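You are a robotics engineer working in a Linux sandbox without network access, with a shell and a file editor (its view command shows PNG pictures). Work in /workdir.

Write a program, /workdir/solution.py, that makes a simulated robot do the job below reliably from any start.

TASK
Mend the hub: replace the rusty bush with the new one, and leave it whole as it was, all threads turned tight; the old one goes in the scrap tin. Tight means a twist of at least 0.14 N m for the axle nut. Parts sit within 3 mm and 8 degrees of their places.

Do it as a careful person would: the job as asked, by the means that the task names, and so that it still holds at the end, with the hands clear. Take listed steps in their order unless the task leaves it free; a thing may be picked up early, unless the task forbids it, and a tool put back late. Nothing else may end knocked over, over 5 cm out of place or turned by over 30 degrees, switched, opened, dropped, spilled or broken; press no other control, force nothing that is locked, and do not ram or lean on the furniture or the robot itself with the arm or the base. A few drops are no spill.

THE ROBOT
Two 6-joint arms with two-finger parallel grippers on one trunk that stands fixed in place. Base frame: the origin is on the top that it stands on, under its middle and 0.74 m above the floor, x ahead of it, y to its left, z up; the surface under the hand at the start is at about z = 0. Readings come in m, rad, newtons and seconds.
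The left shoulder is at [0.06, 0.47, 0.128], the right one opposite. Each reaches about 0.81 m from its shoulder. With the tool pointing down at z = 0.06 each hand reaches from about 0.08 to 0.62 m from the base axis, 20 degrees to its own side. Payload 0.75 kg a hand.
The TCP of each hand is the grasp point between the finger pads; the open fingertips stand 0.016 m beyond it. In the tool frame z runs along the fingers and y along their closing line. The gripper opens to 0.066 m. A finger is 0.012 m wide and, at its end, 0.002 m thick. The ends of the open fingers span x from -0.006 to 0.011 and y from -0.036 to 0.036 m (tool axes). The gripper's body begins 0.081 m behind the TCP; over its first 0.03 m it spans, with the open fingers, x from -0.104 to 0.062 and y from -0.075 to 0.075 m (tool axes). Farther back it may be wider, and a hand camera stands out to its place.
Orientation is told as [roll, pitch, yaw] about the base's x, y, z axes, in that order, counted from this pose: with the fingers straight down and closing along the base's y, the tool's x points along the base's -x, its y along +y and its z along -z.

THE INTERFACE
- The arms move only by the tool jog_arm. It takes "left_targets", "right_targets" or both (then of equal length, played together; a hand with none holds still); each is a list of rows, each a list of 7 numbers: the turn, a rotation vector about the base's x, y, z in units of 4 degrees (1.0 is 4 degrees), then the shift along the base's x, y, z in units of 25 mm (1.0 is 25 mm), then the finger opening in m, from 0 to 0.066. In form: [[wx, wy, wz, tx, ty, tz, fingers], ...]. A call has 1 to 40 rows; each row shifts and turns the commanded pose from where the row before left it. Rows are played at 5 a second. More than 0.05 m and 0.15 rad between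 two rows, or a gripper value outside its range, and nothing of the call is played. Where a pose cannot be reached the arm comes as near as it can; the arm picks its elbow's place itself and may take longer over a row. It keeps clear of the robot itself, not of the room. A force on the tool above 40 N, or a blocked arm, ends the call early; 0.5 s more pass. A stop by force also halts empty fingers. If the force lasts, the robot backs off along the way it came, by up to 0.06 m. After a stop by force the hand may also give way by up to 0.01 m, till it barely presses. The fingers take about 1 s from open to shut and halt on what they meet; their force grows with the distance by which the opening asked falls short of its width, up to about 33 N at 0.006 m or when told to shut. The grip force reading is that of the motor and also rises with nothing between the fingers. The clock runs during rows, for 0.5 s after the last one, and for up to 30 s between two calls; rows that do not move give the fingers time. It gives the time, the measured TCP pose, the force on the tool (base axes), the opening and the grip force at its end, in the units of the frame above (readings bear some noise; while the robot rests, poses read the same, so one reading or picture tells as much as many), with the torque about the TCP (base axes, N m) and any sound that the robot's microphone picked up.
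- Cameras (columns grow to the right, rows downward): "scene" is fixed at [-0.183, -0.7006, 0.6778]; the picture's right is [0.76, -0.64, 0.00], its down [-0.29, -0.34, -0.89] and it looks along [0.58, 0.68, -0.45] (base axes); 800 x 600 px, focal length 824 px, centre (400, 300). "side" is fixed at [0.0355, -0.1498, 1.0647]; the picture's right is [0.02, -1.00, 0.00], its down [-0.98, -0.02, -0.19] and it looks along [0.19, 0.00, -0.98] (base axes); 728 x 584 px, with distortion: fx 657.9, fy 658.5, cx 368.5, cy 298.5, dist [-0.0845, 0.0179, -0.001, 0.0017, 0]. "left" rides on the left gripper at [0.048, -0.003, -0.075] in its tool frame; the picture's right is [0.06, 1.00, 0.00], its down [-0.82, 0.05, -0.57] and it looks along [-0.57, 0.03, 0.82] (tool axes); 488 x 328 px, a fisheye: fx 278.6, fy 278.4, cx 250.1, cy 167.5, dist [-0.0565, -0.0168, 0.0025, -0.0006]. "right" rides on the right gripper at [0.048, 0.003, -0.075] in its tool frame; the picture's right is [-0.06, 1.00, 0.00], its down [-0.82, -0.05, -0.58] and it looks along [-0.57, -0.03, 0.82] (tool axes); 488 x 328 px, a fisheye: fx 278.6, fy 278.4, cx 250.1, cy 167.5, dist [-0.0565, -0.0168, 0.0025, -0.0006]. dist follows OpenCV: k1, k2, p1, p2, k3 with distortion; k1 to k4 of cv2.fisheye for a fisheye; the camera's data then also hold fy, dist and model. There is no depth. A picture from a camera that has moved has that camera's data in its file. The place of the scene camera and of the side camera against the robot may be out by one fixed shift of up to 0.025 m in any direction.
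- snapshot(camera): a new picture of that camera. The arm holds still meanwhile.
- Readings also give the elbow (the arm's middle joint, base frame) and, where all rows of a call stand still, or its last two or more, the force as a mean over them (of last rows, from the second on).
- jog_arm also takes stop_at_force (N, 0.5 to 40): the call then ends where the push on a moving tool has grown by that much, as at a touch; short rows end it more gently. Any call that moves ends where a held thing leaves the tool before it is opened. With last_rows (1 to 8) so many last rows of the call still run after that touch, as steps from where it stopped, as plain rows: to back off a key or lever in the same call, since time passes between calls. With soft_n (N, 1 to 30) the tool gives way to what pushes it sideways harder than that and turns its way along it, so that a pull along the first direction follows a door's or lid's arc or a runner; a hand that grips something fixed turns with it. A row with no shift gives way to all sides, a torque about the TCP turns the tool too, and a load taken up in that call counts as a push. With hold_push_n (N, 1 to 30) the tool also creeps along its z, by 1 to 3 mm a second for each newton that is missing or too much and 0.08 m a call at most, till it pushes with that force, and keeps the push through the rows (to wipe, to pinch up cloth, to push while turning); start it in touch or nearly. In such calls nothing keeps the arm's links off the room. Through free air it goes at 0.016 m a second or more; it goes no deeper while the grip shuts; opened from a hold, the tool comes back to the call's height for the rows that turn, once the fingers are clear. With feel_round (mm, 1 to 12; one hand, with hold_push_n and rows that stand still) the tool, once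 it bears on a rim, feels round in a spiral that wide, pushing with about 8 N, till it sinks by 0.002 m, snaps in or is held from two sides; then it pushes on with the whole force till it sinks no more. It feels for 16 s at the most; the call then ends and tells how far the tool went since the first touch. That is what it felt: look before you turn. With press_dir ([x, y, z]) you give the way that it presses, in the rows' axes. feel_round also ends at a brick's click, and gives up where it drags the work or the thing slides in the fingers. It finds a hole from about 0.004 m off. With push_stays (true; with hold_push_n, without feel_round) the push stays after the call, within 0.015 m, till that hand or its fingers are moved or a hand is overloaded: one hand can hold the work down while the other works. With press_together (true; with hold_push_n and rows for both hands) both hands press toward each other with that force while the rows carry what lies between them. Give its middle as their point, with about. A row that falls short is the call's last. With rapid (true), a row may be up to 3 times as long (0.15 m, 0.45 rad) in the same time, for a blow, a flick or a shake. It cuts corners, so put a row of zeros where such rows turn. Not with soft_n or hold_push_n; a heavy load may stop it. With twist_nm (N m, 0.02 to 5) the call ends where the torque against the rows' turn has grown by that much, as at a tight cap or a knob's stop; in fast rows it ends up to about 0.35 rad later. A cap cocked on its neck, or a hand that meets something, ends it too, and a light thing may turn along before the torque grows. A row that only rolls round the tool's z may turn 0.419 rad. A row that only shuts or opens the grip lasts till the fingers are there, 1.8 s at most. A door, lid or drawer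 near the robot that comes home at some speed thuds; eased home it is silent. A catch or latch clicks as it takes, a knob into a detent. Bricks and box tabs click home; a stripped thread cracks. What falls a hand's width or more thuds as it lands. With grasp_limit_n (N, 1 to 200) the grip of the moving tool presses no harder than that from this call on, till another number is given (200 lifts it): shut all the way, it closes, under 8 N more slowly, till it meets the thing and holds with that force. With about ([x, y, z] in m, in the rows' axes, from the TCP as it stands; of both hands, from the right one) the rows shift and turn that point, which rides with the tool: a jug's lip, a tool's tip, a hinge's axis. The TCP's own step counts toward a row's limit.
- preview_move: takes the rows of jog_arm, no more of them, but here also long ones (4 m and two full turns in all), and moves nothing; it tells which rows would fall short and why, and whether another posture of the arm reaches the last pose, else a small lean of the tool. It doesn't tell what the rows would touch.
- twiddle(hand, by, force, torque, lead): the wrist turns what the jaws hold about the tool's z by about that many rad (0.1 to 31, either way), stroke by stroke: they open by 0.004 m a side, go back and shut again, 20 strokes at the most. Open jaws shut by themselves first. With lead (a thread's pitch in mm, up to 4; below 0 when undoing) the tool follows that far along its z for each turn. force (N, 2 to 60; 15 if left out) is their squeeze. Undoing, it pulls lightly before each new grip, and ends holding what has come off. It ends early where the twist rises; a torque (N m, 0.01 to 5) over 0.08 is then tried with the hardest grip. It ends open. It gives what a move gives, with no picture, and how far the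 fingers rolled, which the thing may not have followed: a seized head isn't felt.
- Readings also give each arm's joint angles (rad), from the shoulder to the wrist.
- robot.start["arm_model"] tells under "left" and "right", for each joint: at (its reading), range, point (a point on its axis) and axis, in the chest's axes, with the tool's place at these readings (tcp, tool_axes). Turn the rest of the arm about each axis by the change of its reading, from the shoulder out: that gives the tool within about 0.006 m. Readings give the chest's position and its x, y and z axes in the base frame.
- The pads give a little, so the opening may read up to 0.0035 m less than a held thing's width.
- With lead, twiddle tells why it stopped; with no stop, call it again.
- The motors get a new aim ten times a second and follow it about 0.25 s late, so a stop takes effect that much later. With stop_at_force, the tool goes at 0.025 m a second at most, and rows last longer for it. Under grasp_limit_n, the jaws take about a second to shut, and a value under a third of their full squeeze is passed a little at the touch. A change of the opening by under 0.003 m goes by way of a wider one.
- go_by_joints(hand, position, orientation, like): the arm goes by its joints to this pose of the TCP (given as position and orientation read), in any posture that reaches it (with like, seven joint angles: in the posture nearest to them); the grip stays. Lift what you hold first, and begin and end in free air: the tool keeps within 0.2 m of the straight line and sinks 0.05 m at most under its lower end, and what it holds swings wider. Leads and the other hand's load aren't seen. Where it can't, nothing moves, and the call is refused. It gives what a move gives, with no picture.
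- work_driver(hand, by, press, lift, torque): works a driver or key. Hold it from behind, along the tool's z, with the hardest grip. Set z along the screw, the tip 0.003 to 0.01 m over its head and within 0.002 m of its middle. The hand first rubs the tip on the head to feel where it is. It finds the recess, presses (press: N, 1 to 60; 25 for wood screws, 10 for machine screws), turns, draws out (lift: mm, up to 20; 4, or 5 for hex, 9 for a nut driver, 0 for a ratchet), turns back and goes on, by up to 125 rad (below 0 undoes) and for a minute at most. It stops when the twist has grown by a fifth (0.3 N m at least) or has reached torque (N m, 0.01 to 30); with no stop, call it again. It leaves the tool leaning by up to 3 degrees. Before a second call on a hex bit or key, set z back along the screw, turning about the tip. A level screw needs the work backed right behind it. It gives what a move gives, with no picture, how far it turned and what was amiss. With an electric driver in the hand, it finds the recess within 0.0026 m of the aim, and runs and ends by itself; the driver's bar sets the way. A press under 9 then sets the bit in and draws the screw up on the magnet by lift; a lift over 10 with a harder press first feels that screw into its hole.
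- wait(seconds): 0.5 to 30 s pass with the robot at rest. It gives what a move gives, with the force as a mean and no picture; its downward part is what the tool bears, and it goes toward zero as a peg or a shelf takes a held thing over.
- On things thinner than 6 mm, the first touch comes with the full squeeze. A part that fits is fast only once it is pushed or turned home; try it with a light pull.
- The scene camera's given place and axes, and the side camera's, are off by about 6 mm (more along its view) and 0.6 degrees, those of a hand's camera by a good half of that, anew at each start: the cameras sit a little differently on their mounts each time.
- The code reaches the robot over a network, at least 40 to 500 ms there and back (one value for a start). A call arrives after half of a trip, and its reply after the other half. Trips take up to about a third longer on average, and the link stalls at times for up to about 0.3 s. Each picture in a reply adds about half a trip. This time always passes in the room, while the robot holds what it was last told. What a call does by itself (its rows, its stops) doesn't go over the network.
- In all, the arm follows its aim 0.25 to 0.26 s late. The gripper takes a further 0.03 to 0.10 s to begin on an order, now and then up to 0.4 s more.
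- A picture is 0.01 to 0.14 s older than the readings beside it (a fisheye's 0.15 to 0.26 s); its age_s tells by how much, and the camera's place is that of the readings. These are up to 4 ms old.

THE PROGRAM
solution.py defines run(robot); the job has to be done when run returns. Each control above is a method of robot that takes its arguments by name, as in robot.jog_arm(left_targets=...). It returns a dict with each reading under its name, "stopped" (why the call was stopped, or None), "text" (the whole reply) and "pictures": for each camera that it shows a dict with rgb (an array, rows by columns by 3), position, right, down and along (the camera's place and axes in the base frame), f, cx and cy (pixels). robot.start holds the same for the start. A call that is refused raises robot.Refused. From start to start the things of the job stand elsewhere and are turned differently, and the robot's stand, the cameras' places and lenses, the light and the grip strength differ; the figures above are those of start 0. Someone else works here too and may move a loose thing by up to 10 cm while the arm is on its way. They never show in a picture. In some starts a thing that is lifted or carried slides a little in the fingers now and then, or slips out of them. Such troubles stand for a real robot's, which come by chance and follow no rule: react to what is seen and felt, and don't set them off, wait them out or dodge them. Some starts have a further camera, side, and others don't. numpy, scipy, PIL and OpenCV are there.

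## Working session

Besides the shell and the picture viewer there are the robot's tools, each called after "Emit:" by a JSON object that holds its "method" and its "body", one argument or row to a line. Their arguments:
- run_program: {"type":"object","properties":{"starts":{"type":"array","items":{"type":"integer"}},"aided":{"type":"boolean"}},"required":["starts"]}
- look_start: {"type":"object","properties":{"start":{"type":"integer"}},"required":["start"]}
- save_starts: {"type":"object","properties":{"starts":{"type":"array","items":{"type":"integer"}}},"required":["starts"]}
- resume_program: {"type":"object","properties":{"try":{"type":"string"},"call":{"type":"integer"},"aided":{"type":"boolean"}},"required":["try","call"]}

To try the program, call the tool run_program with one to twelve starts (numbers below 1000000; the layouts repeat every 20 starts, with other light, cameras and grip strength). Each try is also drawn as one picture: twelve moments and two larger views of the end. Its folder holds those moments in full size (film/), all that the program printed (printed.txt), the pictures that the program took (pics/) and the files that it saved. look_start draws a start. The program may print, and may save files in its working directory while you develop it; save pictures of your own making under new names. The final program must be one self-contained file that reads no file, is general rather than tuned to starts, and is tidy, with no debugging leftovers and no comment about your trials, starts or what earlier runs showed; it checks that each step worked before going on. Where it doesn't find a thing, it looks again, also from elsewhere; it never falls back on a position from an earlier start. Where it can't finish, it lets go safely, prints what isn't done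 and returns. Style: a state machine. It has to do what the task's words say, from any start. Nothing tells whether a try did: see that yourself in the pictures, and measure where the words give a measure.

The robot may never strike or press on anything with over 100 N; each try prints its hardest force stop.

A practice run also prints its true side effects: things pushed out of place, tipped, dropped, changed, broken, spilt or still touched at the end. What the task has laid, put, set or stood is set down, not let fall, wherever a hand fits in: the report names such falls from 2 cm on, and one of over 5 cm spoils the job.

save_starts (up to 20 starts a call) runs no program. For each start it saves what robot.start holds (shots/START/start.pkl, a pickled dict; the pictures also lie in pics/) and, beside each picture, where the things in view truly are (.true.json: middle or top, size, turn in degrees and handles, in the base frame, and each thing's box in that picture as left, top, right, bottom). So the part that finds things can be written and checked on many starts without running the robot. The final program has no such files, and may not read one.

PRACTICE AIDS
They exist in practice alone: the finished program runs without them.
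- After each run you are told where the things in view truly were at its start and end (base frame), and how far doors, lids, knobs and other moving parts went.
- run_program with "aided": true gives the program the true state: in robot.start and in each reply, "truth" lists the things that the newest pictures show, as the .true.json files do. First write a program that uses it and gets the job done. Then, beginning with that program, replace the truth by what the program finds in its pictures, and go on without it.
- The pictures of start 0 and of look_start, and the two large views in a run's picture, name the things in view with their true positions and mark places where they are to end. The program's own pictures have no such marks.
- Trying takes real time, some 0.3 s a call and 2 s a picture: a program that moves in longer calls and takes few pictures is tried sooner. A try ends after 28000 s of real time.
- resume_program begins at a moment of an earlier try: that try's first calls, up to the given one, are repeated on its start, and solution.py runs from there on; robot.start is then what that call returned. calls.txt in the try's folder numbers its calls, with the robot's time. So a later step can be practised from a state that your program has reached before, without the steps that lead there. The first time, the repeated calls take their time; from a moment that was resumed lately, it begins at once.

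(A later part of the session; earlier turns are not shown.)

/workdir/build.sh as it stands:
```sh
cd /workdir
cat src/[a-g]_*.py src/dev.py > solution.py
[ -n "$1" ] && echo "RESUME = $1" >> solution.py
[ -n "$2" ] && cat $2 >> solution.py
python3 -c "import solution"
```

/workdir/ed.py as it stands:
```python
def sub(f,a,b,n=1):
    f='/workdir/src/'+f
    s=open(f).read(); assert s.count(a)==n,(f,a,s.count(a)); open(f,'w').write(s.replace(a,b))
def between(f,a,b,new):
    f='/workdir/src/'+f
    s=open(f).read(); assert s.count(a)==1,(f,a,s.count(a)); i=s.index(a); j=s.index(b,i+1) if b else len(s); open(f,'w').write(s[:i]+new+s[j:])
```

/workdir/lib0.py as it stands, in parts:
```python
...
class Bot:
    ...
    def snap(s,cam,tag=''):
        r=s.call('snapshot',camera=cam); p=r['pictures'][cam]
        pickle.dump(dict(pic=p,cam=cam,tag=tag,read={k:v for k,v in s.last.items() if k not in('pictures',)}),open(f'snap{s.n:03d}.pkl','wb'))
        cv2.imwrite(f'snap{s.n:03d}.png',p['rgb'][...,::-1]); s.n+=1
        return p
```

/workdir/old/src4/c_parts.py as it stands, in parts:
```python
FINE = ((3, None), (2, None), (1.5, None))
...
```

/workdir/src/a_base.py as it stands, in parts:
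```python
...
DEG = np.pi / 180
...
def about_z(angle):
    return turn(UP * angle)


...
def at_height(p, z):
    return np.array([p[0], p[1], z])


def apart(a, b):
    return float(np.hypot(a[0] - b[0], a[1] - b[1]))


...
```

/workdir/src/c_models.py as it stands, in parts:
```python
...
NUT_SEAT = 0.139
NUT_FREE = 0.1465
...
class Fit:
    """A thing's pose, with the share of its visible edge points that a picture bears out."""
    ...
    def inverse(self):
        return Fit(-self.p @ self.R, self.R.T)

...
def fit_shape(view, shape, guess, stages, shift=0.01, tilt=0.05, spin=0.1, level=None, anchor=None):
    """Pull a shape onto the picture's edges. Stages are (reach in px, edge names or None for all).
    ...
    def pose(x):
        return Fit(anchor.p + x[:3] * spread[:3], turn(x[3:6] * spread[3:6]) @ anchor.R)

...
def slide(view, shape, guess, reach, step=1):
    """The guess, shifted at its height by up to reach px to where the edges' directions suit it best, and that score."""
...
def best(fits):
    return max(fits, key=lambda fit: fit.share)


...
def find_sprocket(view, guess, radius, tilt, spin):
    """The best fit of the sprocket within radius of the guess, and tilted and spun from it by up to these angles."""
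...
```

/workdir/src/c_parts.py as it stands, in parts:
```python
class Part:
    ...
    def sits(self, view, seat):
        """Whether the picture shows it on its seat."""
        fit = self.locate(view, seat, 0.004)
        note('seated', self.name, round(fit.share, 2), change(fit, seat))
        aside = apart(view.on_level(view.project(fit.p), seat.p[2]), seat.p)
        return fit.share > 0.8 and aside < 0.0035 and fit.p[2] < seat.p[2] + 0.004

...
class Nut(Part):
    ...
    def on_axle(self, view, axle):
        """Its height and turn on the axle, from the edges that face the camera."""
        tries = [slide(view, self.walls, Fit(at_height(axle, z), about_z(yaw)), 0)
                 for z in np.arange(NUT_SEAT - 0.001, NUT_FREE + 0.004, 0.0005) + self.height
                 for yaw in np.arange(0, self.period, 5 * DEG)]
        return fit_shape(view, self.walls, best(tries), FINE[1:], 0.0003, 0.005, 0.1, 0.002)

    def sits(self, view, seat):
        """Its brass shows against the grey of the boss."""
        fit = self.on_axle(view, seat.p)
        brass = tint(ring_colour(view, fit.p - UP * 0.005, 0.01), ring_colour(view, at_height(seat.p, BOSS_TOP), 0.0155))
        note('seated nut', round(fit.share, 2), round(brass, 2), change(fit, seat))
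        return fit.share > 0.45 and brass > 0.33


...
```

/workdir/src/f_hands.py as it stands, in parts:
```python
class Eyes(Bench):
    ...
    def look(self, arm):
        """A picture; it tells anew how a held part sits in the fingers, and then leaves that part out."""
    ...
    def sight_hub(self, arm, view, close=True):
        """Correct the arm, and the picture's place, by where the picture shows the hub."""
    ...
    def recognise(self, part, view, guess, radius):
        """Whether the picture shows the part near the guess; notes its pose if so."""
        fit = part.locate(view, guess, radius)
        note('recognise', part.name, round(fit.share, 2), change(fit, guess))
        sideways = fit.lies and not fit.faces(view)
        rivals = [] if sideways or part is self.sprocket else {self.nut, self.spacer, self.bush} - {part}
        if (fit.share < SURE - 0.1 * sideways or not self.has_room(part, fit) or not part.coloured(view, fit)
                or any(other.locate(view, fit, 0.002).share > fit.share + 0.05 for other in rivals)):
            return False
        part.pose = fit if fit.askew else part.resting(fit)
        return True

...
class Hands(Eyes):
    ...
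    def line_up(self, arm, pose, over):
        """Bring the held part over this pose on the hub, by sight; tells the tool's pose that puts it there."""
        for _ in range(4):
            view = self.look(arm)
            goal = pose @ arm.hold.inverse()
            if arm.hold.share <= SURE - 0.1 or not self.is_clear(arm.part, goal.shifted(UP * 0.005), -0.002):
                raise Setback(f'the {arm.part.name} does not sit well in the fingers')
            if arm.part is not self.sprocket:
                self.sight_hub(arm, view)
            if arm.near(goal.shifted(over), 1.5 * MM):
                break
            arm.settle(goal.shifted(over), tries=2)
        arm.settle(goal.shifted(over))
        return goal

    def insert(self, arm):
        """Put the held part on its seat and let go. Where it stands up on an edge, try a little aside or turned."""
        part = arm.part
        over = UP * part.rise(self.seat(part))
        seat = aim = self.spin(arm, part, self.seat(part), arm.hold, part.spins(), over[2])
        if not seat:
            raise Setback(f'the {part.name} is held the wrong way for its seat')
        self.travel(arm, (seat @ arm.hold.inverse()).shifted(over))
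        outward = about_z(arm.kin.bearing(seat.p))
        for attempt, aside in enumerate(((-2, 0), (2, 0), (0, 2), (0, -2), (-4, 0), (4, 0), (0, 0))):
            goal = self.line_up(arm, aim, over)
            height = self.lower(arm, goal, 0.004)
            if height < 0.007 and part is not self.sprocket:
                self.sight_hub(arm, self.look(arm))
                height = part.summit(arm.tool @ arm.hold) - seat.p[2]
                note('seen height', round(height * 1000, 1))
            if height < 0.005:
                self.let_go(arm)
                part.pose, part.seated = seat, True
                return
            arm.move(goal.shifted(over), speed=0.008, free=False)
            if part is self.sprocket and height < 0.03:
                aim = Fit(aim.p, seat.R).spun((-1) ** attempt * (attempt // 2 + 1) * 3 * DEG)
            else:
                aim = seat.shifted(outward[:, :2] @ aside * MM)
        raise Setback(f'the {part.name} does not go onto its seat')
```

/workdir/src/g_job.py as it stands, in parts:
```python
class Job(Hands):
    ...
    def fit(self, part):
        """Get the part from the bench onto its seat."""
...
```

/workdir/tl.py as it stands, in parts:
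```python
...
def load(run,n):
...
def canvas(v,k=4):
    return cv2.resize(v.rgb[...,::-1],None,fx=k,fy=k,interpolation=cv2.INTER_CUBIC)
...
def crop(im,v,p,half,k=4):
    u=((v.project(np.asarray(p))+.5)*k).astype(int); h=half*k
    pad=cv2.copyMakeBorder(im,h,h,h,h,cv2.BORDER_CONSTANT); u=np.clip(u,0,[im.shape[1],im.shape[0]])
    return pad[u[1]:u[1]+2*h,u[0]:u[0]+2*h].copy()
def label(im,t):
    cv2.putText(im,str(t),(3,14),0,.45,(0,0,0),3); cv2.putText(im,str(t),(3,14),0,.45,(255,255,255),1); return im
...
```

View /workdir/v/a.png

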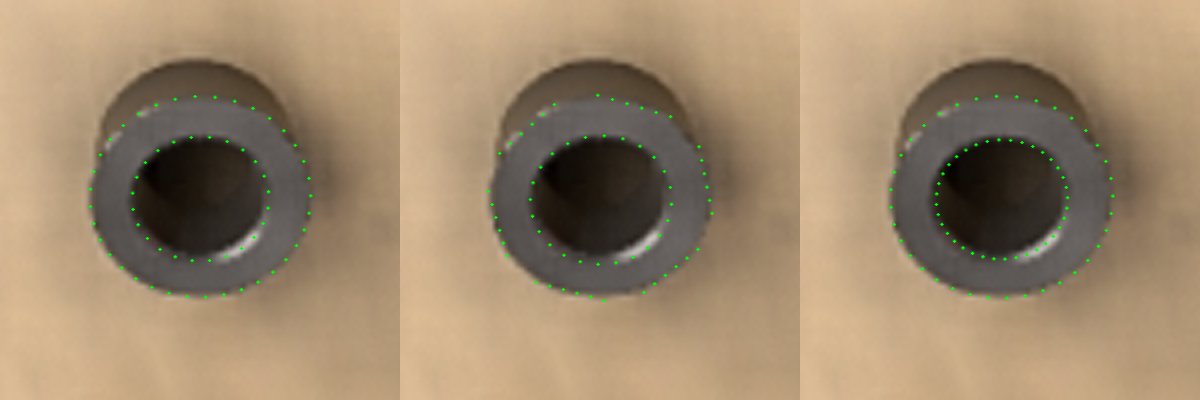

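```bash
cd /workdir; cat > e.py <<'EOF'
from ed import *
sub('f_hands.py', """        rivals = [] if sideways or part is self.sprocket else {self.nut, self.spacer, self.bush} - {part}
""", """        stayed = part.pose and apart(fit.p, part.pose.p) < 0.005
        rivals = [] if sideways or stayed or part is self.sprocket else {self.nut, self.spacer, self.bush} - {part}
""")
sub('f_hands.py', """                self.sight_hub(arm, self.look(arm))
                height = part.summit""", """                view = self.look(arm)
                if self.sprocket.seated:
                    self.sight_hub(arm, view)
                height = part.summit""")
EOF
python3 e.py; for r in 045_start135 045_start137; do grep -B14 -A22 "no longer" runs/$r/trace.txt | grep "#\|snap" | cut -c1-170; echo; done;  grep -A500 "slipped" runs/045_start143/trace.txt | grep "#" | grep -v "# hub\|# grip\|# nut\|in hand\|# lift" | cut -c1-130 | head -70
```

```text
   # hub 0.91 [-0.5 -0.1  1.2] [0.2 0.  0.1]
   # seated new bush 1.0 [ 0.2  0.1 -1.3] [ 0.  0. -0.]
   # ===== fit_sprocket at call 237
240 snap50 r
   # recognise sprocket 0.93 [3.1 1.  0.2] [-0.3 -0.5 -0.5]
242 snap51 r
   # hub 0.88 [ 1.9 -0.1  2.9] [ 0.  -0.2 -0.4]
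245 snap52 r
   # recognise sprocket 0.26 [-2.   8.4 13.5] [-10.   -2.8  -5.1]
   # fit_sprocket: the sprocket is no longer where it was
   # ===== fit_sprocket at call 246
248 snap53 r
   # recognise sprocket 0.34 [14.  12.   5.5] [ -4.5 -11.5  -8.2]
250 snap54 r
   # scan [ 0.3  -0.13  0.01] [(array([ 0.325, -0.117,  0.041]), 0.96), (array([ 0.36 , -0.143,  0.024]), 0.36), (array([ 0.391, -0.054,  0.028]), 0.25)]
252 snap55 r
   # recognise sprocket 0.91 [ 0.   1.2 -1.4] [ 0.1 -0.  -0. ]
254 snap56 r
   # hub 0.87 [-0.3 -0.9 -0.1] [-0.1  0.   0.1]
257 snap57 r
   # recognise sprocket 0.93 [-2.5  0.2 -0.5] [0.  0.2 0.3]
   # lift 4.3 [4.5, 5.8, -3.8]

   # hub 0.94 [-0.7  1.6  0.3] [ 0.   0.4 -0.2]
   # seated new bush 0.97 [ 0.2 -0.2 -0.5] [ 0.  0. -0.]
   # ===== fit_sprocket at call 261
264 snap60 r
   # recognise sprocket 0.9 [-0.2  0.1  1.4] [-0.2 -0.   0.1]
266 snap61 r
   # hub 0.87 [ 0.  -0.4  2.5] [ 0.2 -0.  -0.1]
269 snap62 r
   # recognise sprocket 0.36 [-17.1   1.4  -3.9] [  7.   18.7 117.6]
   # fit_sprocket: the sprocket is no longer where it was
   # ===== fit_sprocket at call 270
272 snap63 r
   # recognise sprocket 0.29 [-18.7  -3.   -5. ] [-14.8  10.1 -42.9]
274 snap64 r
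   # scan [ 0.25 -0.3   0.01] [(array([ 0.225, -0.309,  0.025]), 0.91), (array([ 0.366, -0.182,  0.042]), 0.29), (array([ 0.179, -0.193,  0.04 ]), 0.25)]
276 snap65 r
   # recognise sprocket 0.9 [-0.1 -0.2 -0.7] [ 0.1  0.1 -0. ]
278 snap66 r
   # hub 0.88 [-0.1  0.  -0.1] [ 0.   0.1 -0. ]
281 snap67 r
   # recognise sprocket 0.9 [ 0.1  0.2 -1.4] [-0.2 -0.   0.2]

   # fit_nut: the axle nut slipped out
   # ===== fit_nut at call 331
   # recognise axle nut 1.0 [-2.3 -1.8 -4.4] [-0.   0.   0.3]
   # recognise axle nut 0.98 [ 1.3 -0.3 -1.1] [-0.1 -0.1 -0.5]
   # lowered [-0.6  0.8  1.4] [ 0.2 -0.1  0. ]
   # seen height 1.3
   # seated nut 0.93 0.54 [-0.   0.1  0.1] [  0.   -0.1 100.3]
   # ===== lay_nut_down at call 369
   # spot axle nut [ 0.3823 -0.3004  0.006 ]
   # lowered [ 3.2  2.2 -5.9] [ 0.1 -0.7 -0. ]
   # recognise axle nut 0.97 [-0.2 -0.7  0.8] [-0.  -0.1 -0.7]
   # recognise axle nut 1.0 [0.7 0.4 0.8] [ 0.  -0.   0.3]
   # lowered [ 4.2  1.7 -7.4] [ 0.4 -1.6 -0.1]
   # ===== fit_nut at call 431
   # recognise axle nut 0.7 [ 4.8 -5.5 -3.8] [-0.1  0.  -0. ]
   # recognise axle nut 0.76 [ 1.1  0.3 -4.1] [ 0. -0. -1.]
   # recognise axle nut 0.71 [0.1 0.  0.5] [-0.   0.  -0.6]
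   # recognise axle nut 1.0 [-8.8 -2.9  7.5] [ 0.  -0.1 -7.8]
   # recognise axle nut 0.98 [ 0.2 -0.2 -0.2] [-0.   0.   1.4]
   # recognise axle nut 0.95 [ 0.  -0.2  0.2] [-0.  -0.   0.4]
   # lowered [-0.6 -0.4 -6.1] [0.1 0.  0.1]
   # seen height -5.6
   # seated nut 0.81 0.44 [ 0.   0.1 -7.9] [ 0.  -0.1 99.5]
   # ===== lay_nut_down at call 480
   # spot axle nut [ 0.3823 -0.3004  0.006 ]
   # lowered [ 3.3  0.4 -5.9] [ 0.3 -0.9  0.2]
   # recognise axle nut 1.0 [-0.5 -0.8  0.6] [ 0.  -0.1 -0.3]
   # recognise axle nut 0.98 [0.4 0.8 1.2] [ 0.  -0.1 -0.2]
   # lowered [ 2.9  3.3 -8.6] [ 0.2 -1.2 -0.1]
   # ===== fit_nut at call 542
   # recognise axle nut 0.68 [ 0.7  6.3 -4.2] [-0.2  0.2  0.9]
   # recognise axle nut 0.88 [ 1.  -0.5 -1.2] [-0.1  0.1  0.2]
   # recognise axle nut 0.47 [7.5 5.6 8.4] [ 0.1 -0.  28.3]
   # scan [ 0.37 -0.3   0.01] [(array([ 0.38 , -0.293,  0.023]), 0.43), (array([ 0.348, -0.468,  0.011]), 0.37), (array([ 0.464, -
   # recognise axle nut 0.79 [ 0.7  1.5 -5.5] [ 0.1 -0.1 -3.9]
   # recognise axle nut 0.71 [ 2.3  1.1 -7. ] [-0.   0.  -1.2]
   # recognise axle nut 0.85 [-0.1  0.1  0.8] [-0.   0.1  0.7]
   # recognise axle nut 0.47 [5.2 4.4 8.2] [ 0.  -0.  28.2]
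   # scan [ 0.37 -0.3   0.01] [(array([ 0.379, -0.296,  0.011]), 0.5), (array([ 0.464, -0.171,  0.022]), 0.57), (array([ 0.35 , -0
   # recognise axle nut 0.38 [ 5.5 11.6 -0.4] [ 0.   0.  16.3]
   # recognise axle nut 0.78 [ 4.2  1.9 -8.5] [-0.1  0.1 -7.3]
   # recognise axle nut 0.79 [ 0.6 -0.4 -3.5] [-0.1  0.  -0.9]
   # recognise axle nut 1.0 [-4.9 -2.6  6.7] [-0.1 -0.1  4.3]
   # recognise axle nut 1.0 [-0.1  0.6  0.5] [-0.2 -0.1  1.5]
   # lowered [-0.9 -0.4  1.4] [ 0.2 -0.1  0.1]
   # seen height 1.3
   # seated nut 0.98 0.55 [-0.   0.1 -1.3] [  0.   -0.1 100. ]
   # ===== run_nut_down at call 615
   # ===== tighten_nut at call 677
```

```bash
cd /workdir; awk '/^32[0-9] /,/^372 /' runs/045_start143/trace.txt | cut -c1-130 | sed -n '1,22p;50,90p' 
```

```text
320 637 r [ 358.  -316.6  120.4] [ 0.1  0.5 28.4] F [-5 -2 -3] Tz -0.02 gap 65.8    
321 snap64 r
   # recognise axle nut 1.0 [-1.3  0.7  0.2] [ 0.  -0.1  0.2]
322 638 r [ 358.1 -316.3  120.7] [ 0.2  0.4 28.3] F [ 1  0 -2] Tz 0.01 gap 38.9    
323 642 r [ 384.4 -294.3   35.1] [ 0.1 -0.2 29.4] F [ 3  1 -2] Tz 0.02 gap 38.9    
324 snap65 r
   # recognise axle nut 1.0 [ 0.6  0.  -0.5] [-0.1 -0.1 -0.2]
325 644 r [ 383.9 -296.8   19.7] [-0.1 -0.3 29.2] F [-2 -1 -1] Tz -0.05 gap 38.9    
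326 646 r [ 382.  -296.3   19.8] [ 0.1  0.1 29.5] F [-5 -3 -1] Tz -0.05 gap 38.9    
327 647 r [ 382.5 -296.    19.9] [ 0.1 -0.1 29.5] F [-1  0  0] Tz -0.07 gap 38.9    
328 649 r [ 383.  -295.6   19.8] [-0.  -0.3 29.4] F [-1 -1 -1] Tz 0.06 gap 18.2    
329 650 r [ 383.  -296.2   30.4] [-0.2 -0.3 29.5] F [-1  0 -1] Tz -0.03 gap 0.0    
   # fit_nut: the axle nut slipped out
330 652 r [ 382.8 -295.4   30.4] [ 0.1 -0.3 29.5] F [-1  0 -2] Tz 0.07 gap 16.0    
331 654 r [ 382.9 -295.2   56.2] [ 0.1 -0.5 29.5] F [2 2 0] Tz 0.0 gap 16.0    
   # ===== fit_nut at call 331
332 657 r [ 358.6 -315.3  127.2] [-0.1  0.2 28.1] F [8 5 2] Tz -0.02 gap 66.1    
333 snap66 r
   # recognise axle nut 1.0 [-2.3 -1.8 -4.4] [-0.   0.   0.3]
334 658 r [ 358.2 -315.3  127.2] [ 0.1  0.2 28.1] F [ 5  3 -1] Tz 0.04 gap 38.9    
335 662 r [ 380.2 -297.7   37.4] [ 0.1  0.  30. ] F [ 0  1 -2] Tz 0.04 gap 38.9    
336 snap67 r
356 698 r [324.1 -48.7 165.2] [ 0.2  0.3 54.7] F [0 1 1] Tz -0.01 gap 18.2    
357 700 r [324.  -48.8 165.1] [ 0.2  0.1 54.7] F [ 6  7 10] Tz -0.02 gap 18.2    
358 701 r [324.4 -48.2 166.9] [ 0.2  0.1 54.7] F [ 7 10  3] Tz -0.03 gap 18.2    
   # lowered [-0.6  0.8  1.4] [ 0.2 -0.1  0. ]
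359 snap71 r
   # in hand axle nut 0.66 [ 0.  -0.1 -0. ] [0. 0. 0.]
   # hub 0.97 [-0.6 -0.3  0.1] [-0.2 -0.2  0. ]
   # seen height 1.3
360 704 r [325.1 -48.1 166.7] [ 0.5  0.1 54.7] F [0 0 1] Tz 0.02 gap 35.2    
361 706 r [325.4 -47.8 187.4] [ 0.5  0.2 54.8] F [-1 -1 -2] Tz 0.03 gap 35.2    
362 708 r [319.9 -65.7 189.4] [ 0.1  0.4 57.7] F [ 7 12  3] Tz -0.01 gap 66.2    
363 snap72 r
   # hub 0.93 [-0.5 -0.5  0.4] [-0.2  0.1 -0.1]
   # seated nut 0.93 0.54 [-0.   0.1  0.1] [  0.   -0.1 100.3]
364 710 r [319.2 -68.1 191.7] [-0.   0.2 58.1] F [ 8 12  4] Tz 0.0 gap 66.2    
365 snap73 r
   # hub 0.95 [-0.  -0.1 -0.3] [-0.  -0.1  0.1]
   # nut 0.95 [-0.   0.1  7.7] 54
366 713 r [319.8 -68.1 191.6] [-0.1  0.1 58.1] F [6 8 1] Tz 0.0 gap 36.0    
367 715 r [324.1 -49.9 187.5] [ 0.1 -1.  54.6] F [1 0 3] Tz 0.01 gap 36.0    
368 snap74 r
   # hub 0.94 [0.5 0.2 0.3] [ 0.1 -0.   0. ]
   # nut 0.6 [-0.2  0.  -1.5] 56
369 718 r [325.6 -48.4 156.4] [-0.   0.2 56.3] F [ 6 10  3] Tz -0.02 gap 36.0    
   # ===== lay_nut_down at call 369
370 724 r [ 223.5 -333.4  252.2] [-0.1  5.  41.5] F [4 3 3] Tz -0.03 gap 66.1    
371 snap75 r
   # spot axle nut [ 0.3823 -0.3004  0.006 ]
372 729 r [319.5 -69.1 195.2] [-0.  -0.5 57.9] F [-1 -1  0] Tz 0.0 gap 66.1    
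```

```bash
cd /workdir; cat > t.py <<'EOF'
from tl import *
ims=[]
for n in (71,72,73,74,76,77):
    v=load('045_start143',n); hub=Fit(*v.meta['hub'])
    im=canvas(v); ims.append(label(crop(im,v,at_height(hub.p,0.145),48),n))
cv2.imwrite('v/a.png',np.vstack([np.hstack(ims[:3]),np.hstack(ims[3:])]))
EOF
python3 t.py; awk '/^372 /,/^392 /' runs/045_start143/trace.txt | grep "#\|snap" | cut -c1-100
```

```text
373 snap76 r
   # hub 0.95 [-0.5 -0.2  0. ] [-0. -0. -0.]
   # nut 0.91 [0.  0.  7.7] -3
376 snap77 r
   # hub 0.93 [ 0.5  0.5 -0.2] [-0.  0.  0.]
   # nut 0.83 [-0.1  0.1  8.3] 55
380 snap78 r
   # hub 0.94 [ 0.2 -0.4 -0.5] [0.1 0.3 0.4]
   # nut 0.86 [-0.1  0.2  7.8] 55
   # grip [ 0.3  0.5 -0.3] [-0.1 -0.1  0.1]
   # lift 1.2 [-4.3, -6.9, -4.3]
   # lift -0.2 [-5.8, -9.3, -5.5]
388 snap79 r
   # in hand axle nut 0.72 [ 0.  -0.2 -4.2] [-0.1  0.   0.3]
390 snap80 r
   # in hand axle nut 0.77 [0.  0.2 0. ] [0. 0. 0.]
```

View /workdir/v/a.png

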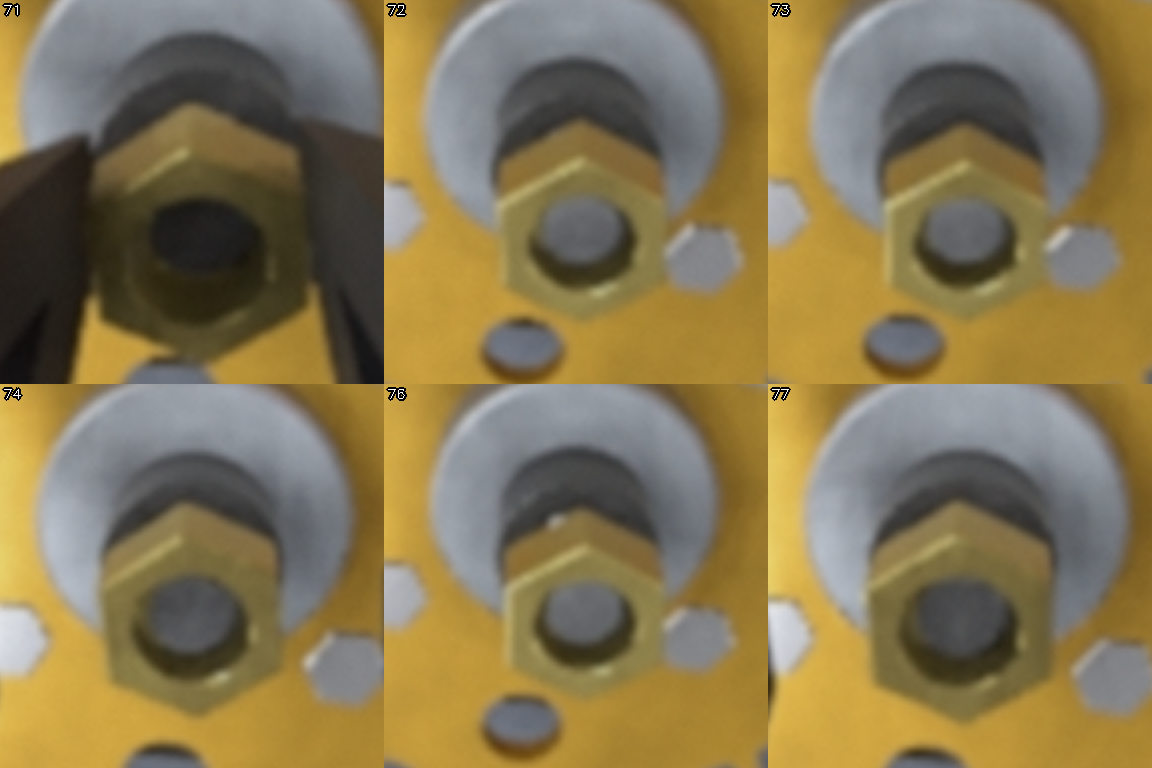

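```bash
cd /workdir; cat > e.py <<'EOF'
from ed import *
between('c_parts.py', "        tries = [slide(view, self.walls", "    def sits(self, view, seat):\n        \"\"\"Its brass", '''        heights = np.arange(NUT_SEAT - 0.001, NUT_FREE + 0.004, 0.0005) + self.height
        rough = [best(slide(view, self.walls, Fit(at_height(axle, z), about_z(yaw)), 0)
                      for z, yaw in product(band, np.arange(0, self.period, 5 * DEG))) for band in np.array_split(heights, 5)]
        return best(fit_shape(view, self.walls, fit, FINE[1:], 0.0003, 0.005, 0.1, 0.002) for fit in rough)

''')
EOF
python3 e.py; cat > t.py <<'EOF'
from tl import *
import re
nut=Nut(); rows=[]
for r in sorted(glob.glob('runs/04[45]_*'))[int(sys.argv[1])::2]:
    last=None; name=os.path.basename(r)
    for l in open(r+'/trace.txt'):
        m=re.match(r'\d+ snap(\d+)',l)
        if m: last=int(m.group(1))
        m=re.match(r'   # nut ([\d.]+) \[(.*)\]',l)
        if m:
            v=load(name,last); hub=Fit(*v.meta['hub'])
            # the picture's place after the hub was sighted
            seen=find_sprocket(v,hub,0.006,2*DEG,12*DEG); fix=hub@seen.inverse(); cam=fix@Fit(v.p,v.R); v.p,v.R=cam.p,cam.R
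            f=nut.on_axle(v,hub.p); old=float(m.group(2).split()[2]); prior=v.meta['poses']['axle nut'][0][2]*1000-150
            rows.append((f.share,f.p[2]*1000-150-prior,old-prior))
            if abs(f.p[2]*1000-150-old)>1 or abs(rows[-1][1])>2.2 or f.share<0.65: print(name,last,'old',m.group(1),old,'new',round(f.share,2),round(f.p[2]*1000-150,1),'prior',round(prior,1))
a=np.array(rows); print(len(a),np.percentile(a[:,0],[0,5,50]),a[:,1].std(),a[:,2].std())
EOF
python3 t.py 0 > o0.txt & python3 t.py 1 > o1.txt; wait; cat o0.txt o1.txt
```

```text
044_start121 10 old 1.0 -0.5 new 1.0 -0.5 prior 7.5
044_start121 12 old 0.61 -0.7 new 0.61 -0.7 prior 0.2
044_start121 71 old 0.6 8.7 new 0.78 7.0 prior 8.1
044_start121 72 old 0.69 8.0 new 0.81 6.6 prior 7.7
044_start123 10 old 0.8 -1.3 new 0.8 -1.3 prior 7.5
044_start123 11 old 0.6 -0.3 new 0.6 -0.3 prior -1.3
044_start123 21 old 0.81 6.0 new 0.84 5.5 prior 8.5
044_start123 86 old 0.71 -0.1 new 0.62 0.8 prior 0.0
044_start125 16 old 0.88 -0.5 new 0.88 -0.5 prior 7.5
044_start125 85 old 0.86 7.7 new 0.9 8.7 prior 6.5
044_start125 93 old 0.79 -1.1 new 0.81 -0.1 prior 0.0
044_start127 10 old 1.0 0.3 new 1.0 0.3 prior 7.5
044_start127 79 old 0.83 6.3 new 0.83 6.3 prior 9.6
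044_start127 81 old 0.74 6.3 new 0.88 5.2 prior 4.9
044_start129 10 old 0.93 -0.2 new 0.93 -0.2 prior 7.5
044_start129 11 old 0.81 -0.2 new 0.83 1.0 prior -0.2
044_start131 10 old 0.74 -0.2 new 0.74 -0.2 prior 7.5
044_start131 79 old 0.66 6.7 new 0.81 5.4 prior 9.8
044_start131 81 old 0.76 5.4 new 0.77 4.3 prior 4.9
044_start131 86 old 0.6 0.1 new 0.6 0.1 prior 0.0
045_start132 18 old 0.78 -0.2 new 0.79 -0.2 prior 7.5
045_start132 82 old 0.75 7.9 new 0.81 9.1 prior 7.4
045_start132 84 old 0.86 6.6 new 0.88 5.4 prior 5.9
045_start134 10 old 0.84 -0.3 new 0.84 -0.3 prior 7.5
045_start137 18 old 0.86 -0.1 new 0.86 -0.1 prior 7.5
045_start137 84 old 0.98 5.4 new 1.0 5.2 prior 7.5
045_start137 86 old 0.72 8.3 new 0.81 9.0 prior 6.1
045_start137 87 old 0.86 9.0 new 0.88 7.5 prior 7.3
045_start137 88 old 0.81 7.6 new 0.93 6.5 prior 7.9
045_start139 11 old 0.88 -0.4 new 0.86 -0.4 prior 7.5
045_start141 10 old 1.0 -0.2 new 1.0 -0.2 prior 7.5
045_start143 10 old 0.78 -0.8 new 0.78 -0.8 prior 7.5
045_start143 74 old 0.6 -1.5 new 0.83 7.7 prior 7.7
045_start143 76 old 0.91 7.7 new 0.91 7.6 prior -1.5
045_start143 96 old 0.84 -0.4 new 0.81 -0.5 prior 7.5
280 [0.5952 0.7143 0.881 ] 1.8718682796338597 1.9368073476938459
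044_start122 10 old 0.88 -0.7 new 0.88 -0.7 prior 7.5
044_start124 10 old 0.78 -0.5 new 0.83 -0.3 prior 7.5
044_start124 75 old 0.84 5.8 new 0.84 5.8 prior 8.1
044_start126 10 old 0.81 0.4 new 0.81 0.4 prior 7.5
044_start126 74 old 0.83 6.8 new 0.85 7.8 prior 8.4
044_start128 10 old 0.93 -0.6 new 0.9 -0.6 prior 7.5
044_start128 20 old 0.84 6.0 new 0.84 6.0 prior 8.5
044_start128 72 old 0.7 10.5 new 0.72 9.3 prior 8.9
044_start128 73 old 0.88 5.0 new 0.88 4.9 prior 10.5
044_start128 81 old 0.53 0.3 new 0.53 0.3 prior 0.0
044_start130 12 old 0.78 0.1 new 0.81 0.2 prior 7.5
044_start130 75 old 0.69 6.4 new 0.84 5.6 prior 9.2
044_start136 13 old 0.79 -0.7 new 0.83 -0.6 prior 7.5
044_start136 81 old 0.9 5.2 new 0.9 5.2 prior 9.1
044_start136 89 old 0.57 0.5 new 0.59 0.9 prior 0.0
045_start133 10 old 0.79 0.3 new 0.78 0.3 prior 7.5
045_start133 73 old 0.53 7.8 new 0.55 7.5 prior 6.6
045_start135 10 old 1.0 -0.0 new 1.0 -0.0 prior 7.5
045_start135 80 old 0.9 5.3 new 0.9 5.2 prior 9.7
045_start138 11 old 0.88 -0.4 new 0.9 -0.3 prior 7.5
045_start138 86 old 0.93 -1.2 new 0.93 -1.2 prior 1.0
045_start140 10 old 1.0 0.3 new 1.0 0.3 prior 7.5
045_start140 13 old 0.77 1.3 new 0.84 2.6 prior 1.7
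045_start140 16 old 0.79 4.1 new 0.84 5.7 prior 4.4
045_start140 76 old 0.55 7.3 new 0.55 7.1 prior 7.6
045_start142 10 old 0.95 -0.1 new 0.95 -0.1 prior 7.5
045_start142 88 old 0.57 0.4 new 0.57 0.4 prior 0.0
045_start144 10 old 0.8 -0.5 new 0.81 -0.4 prior 7.5
045_start144 21 old 0.64 7.4 new 0.64 7.3 prior 7.9
045_start144 84 old 0.64 -0.4 new 0.64 -0.4 prior 0.0
279 [0.5345 0.7203 0.881 ] 1.7292248317402577 1.7418115045268296
```

```bash
cd /workdir; ./build.sh; rm -rf old/src10; cp -r src old/src10; df -h . | tail -1
```

```text
/dev/vda        252G  6.9G   75G   9% /
```

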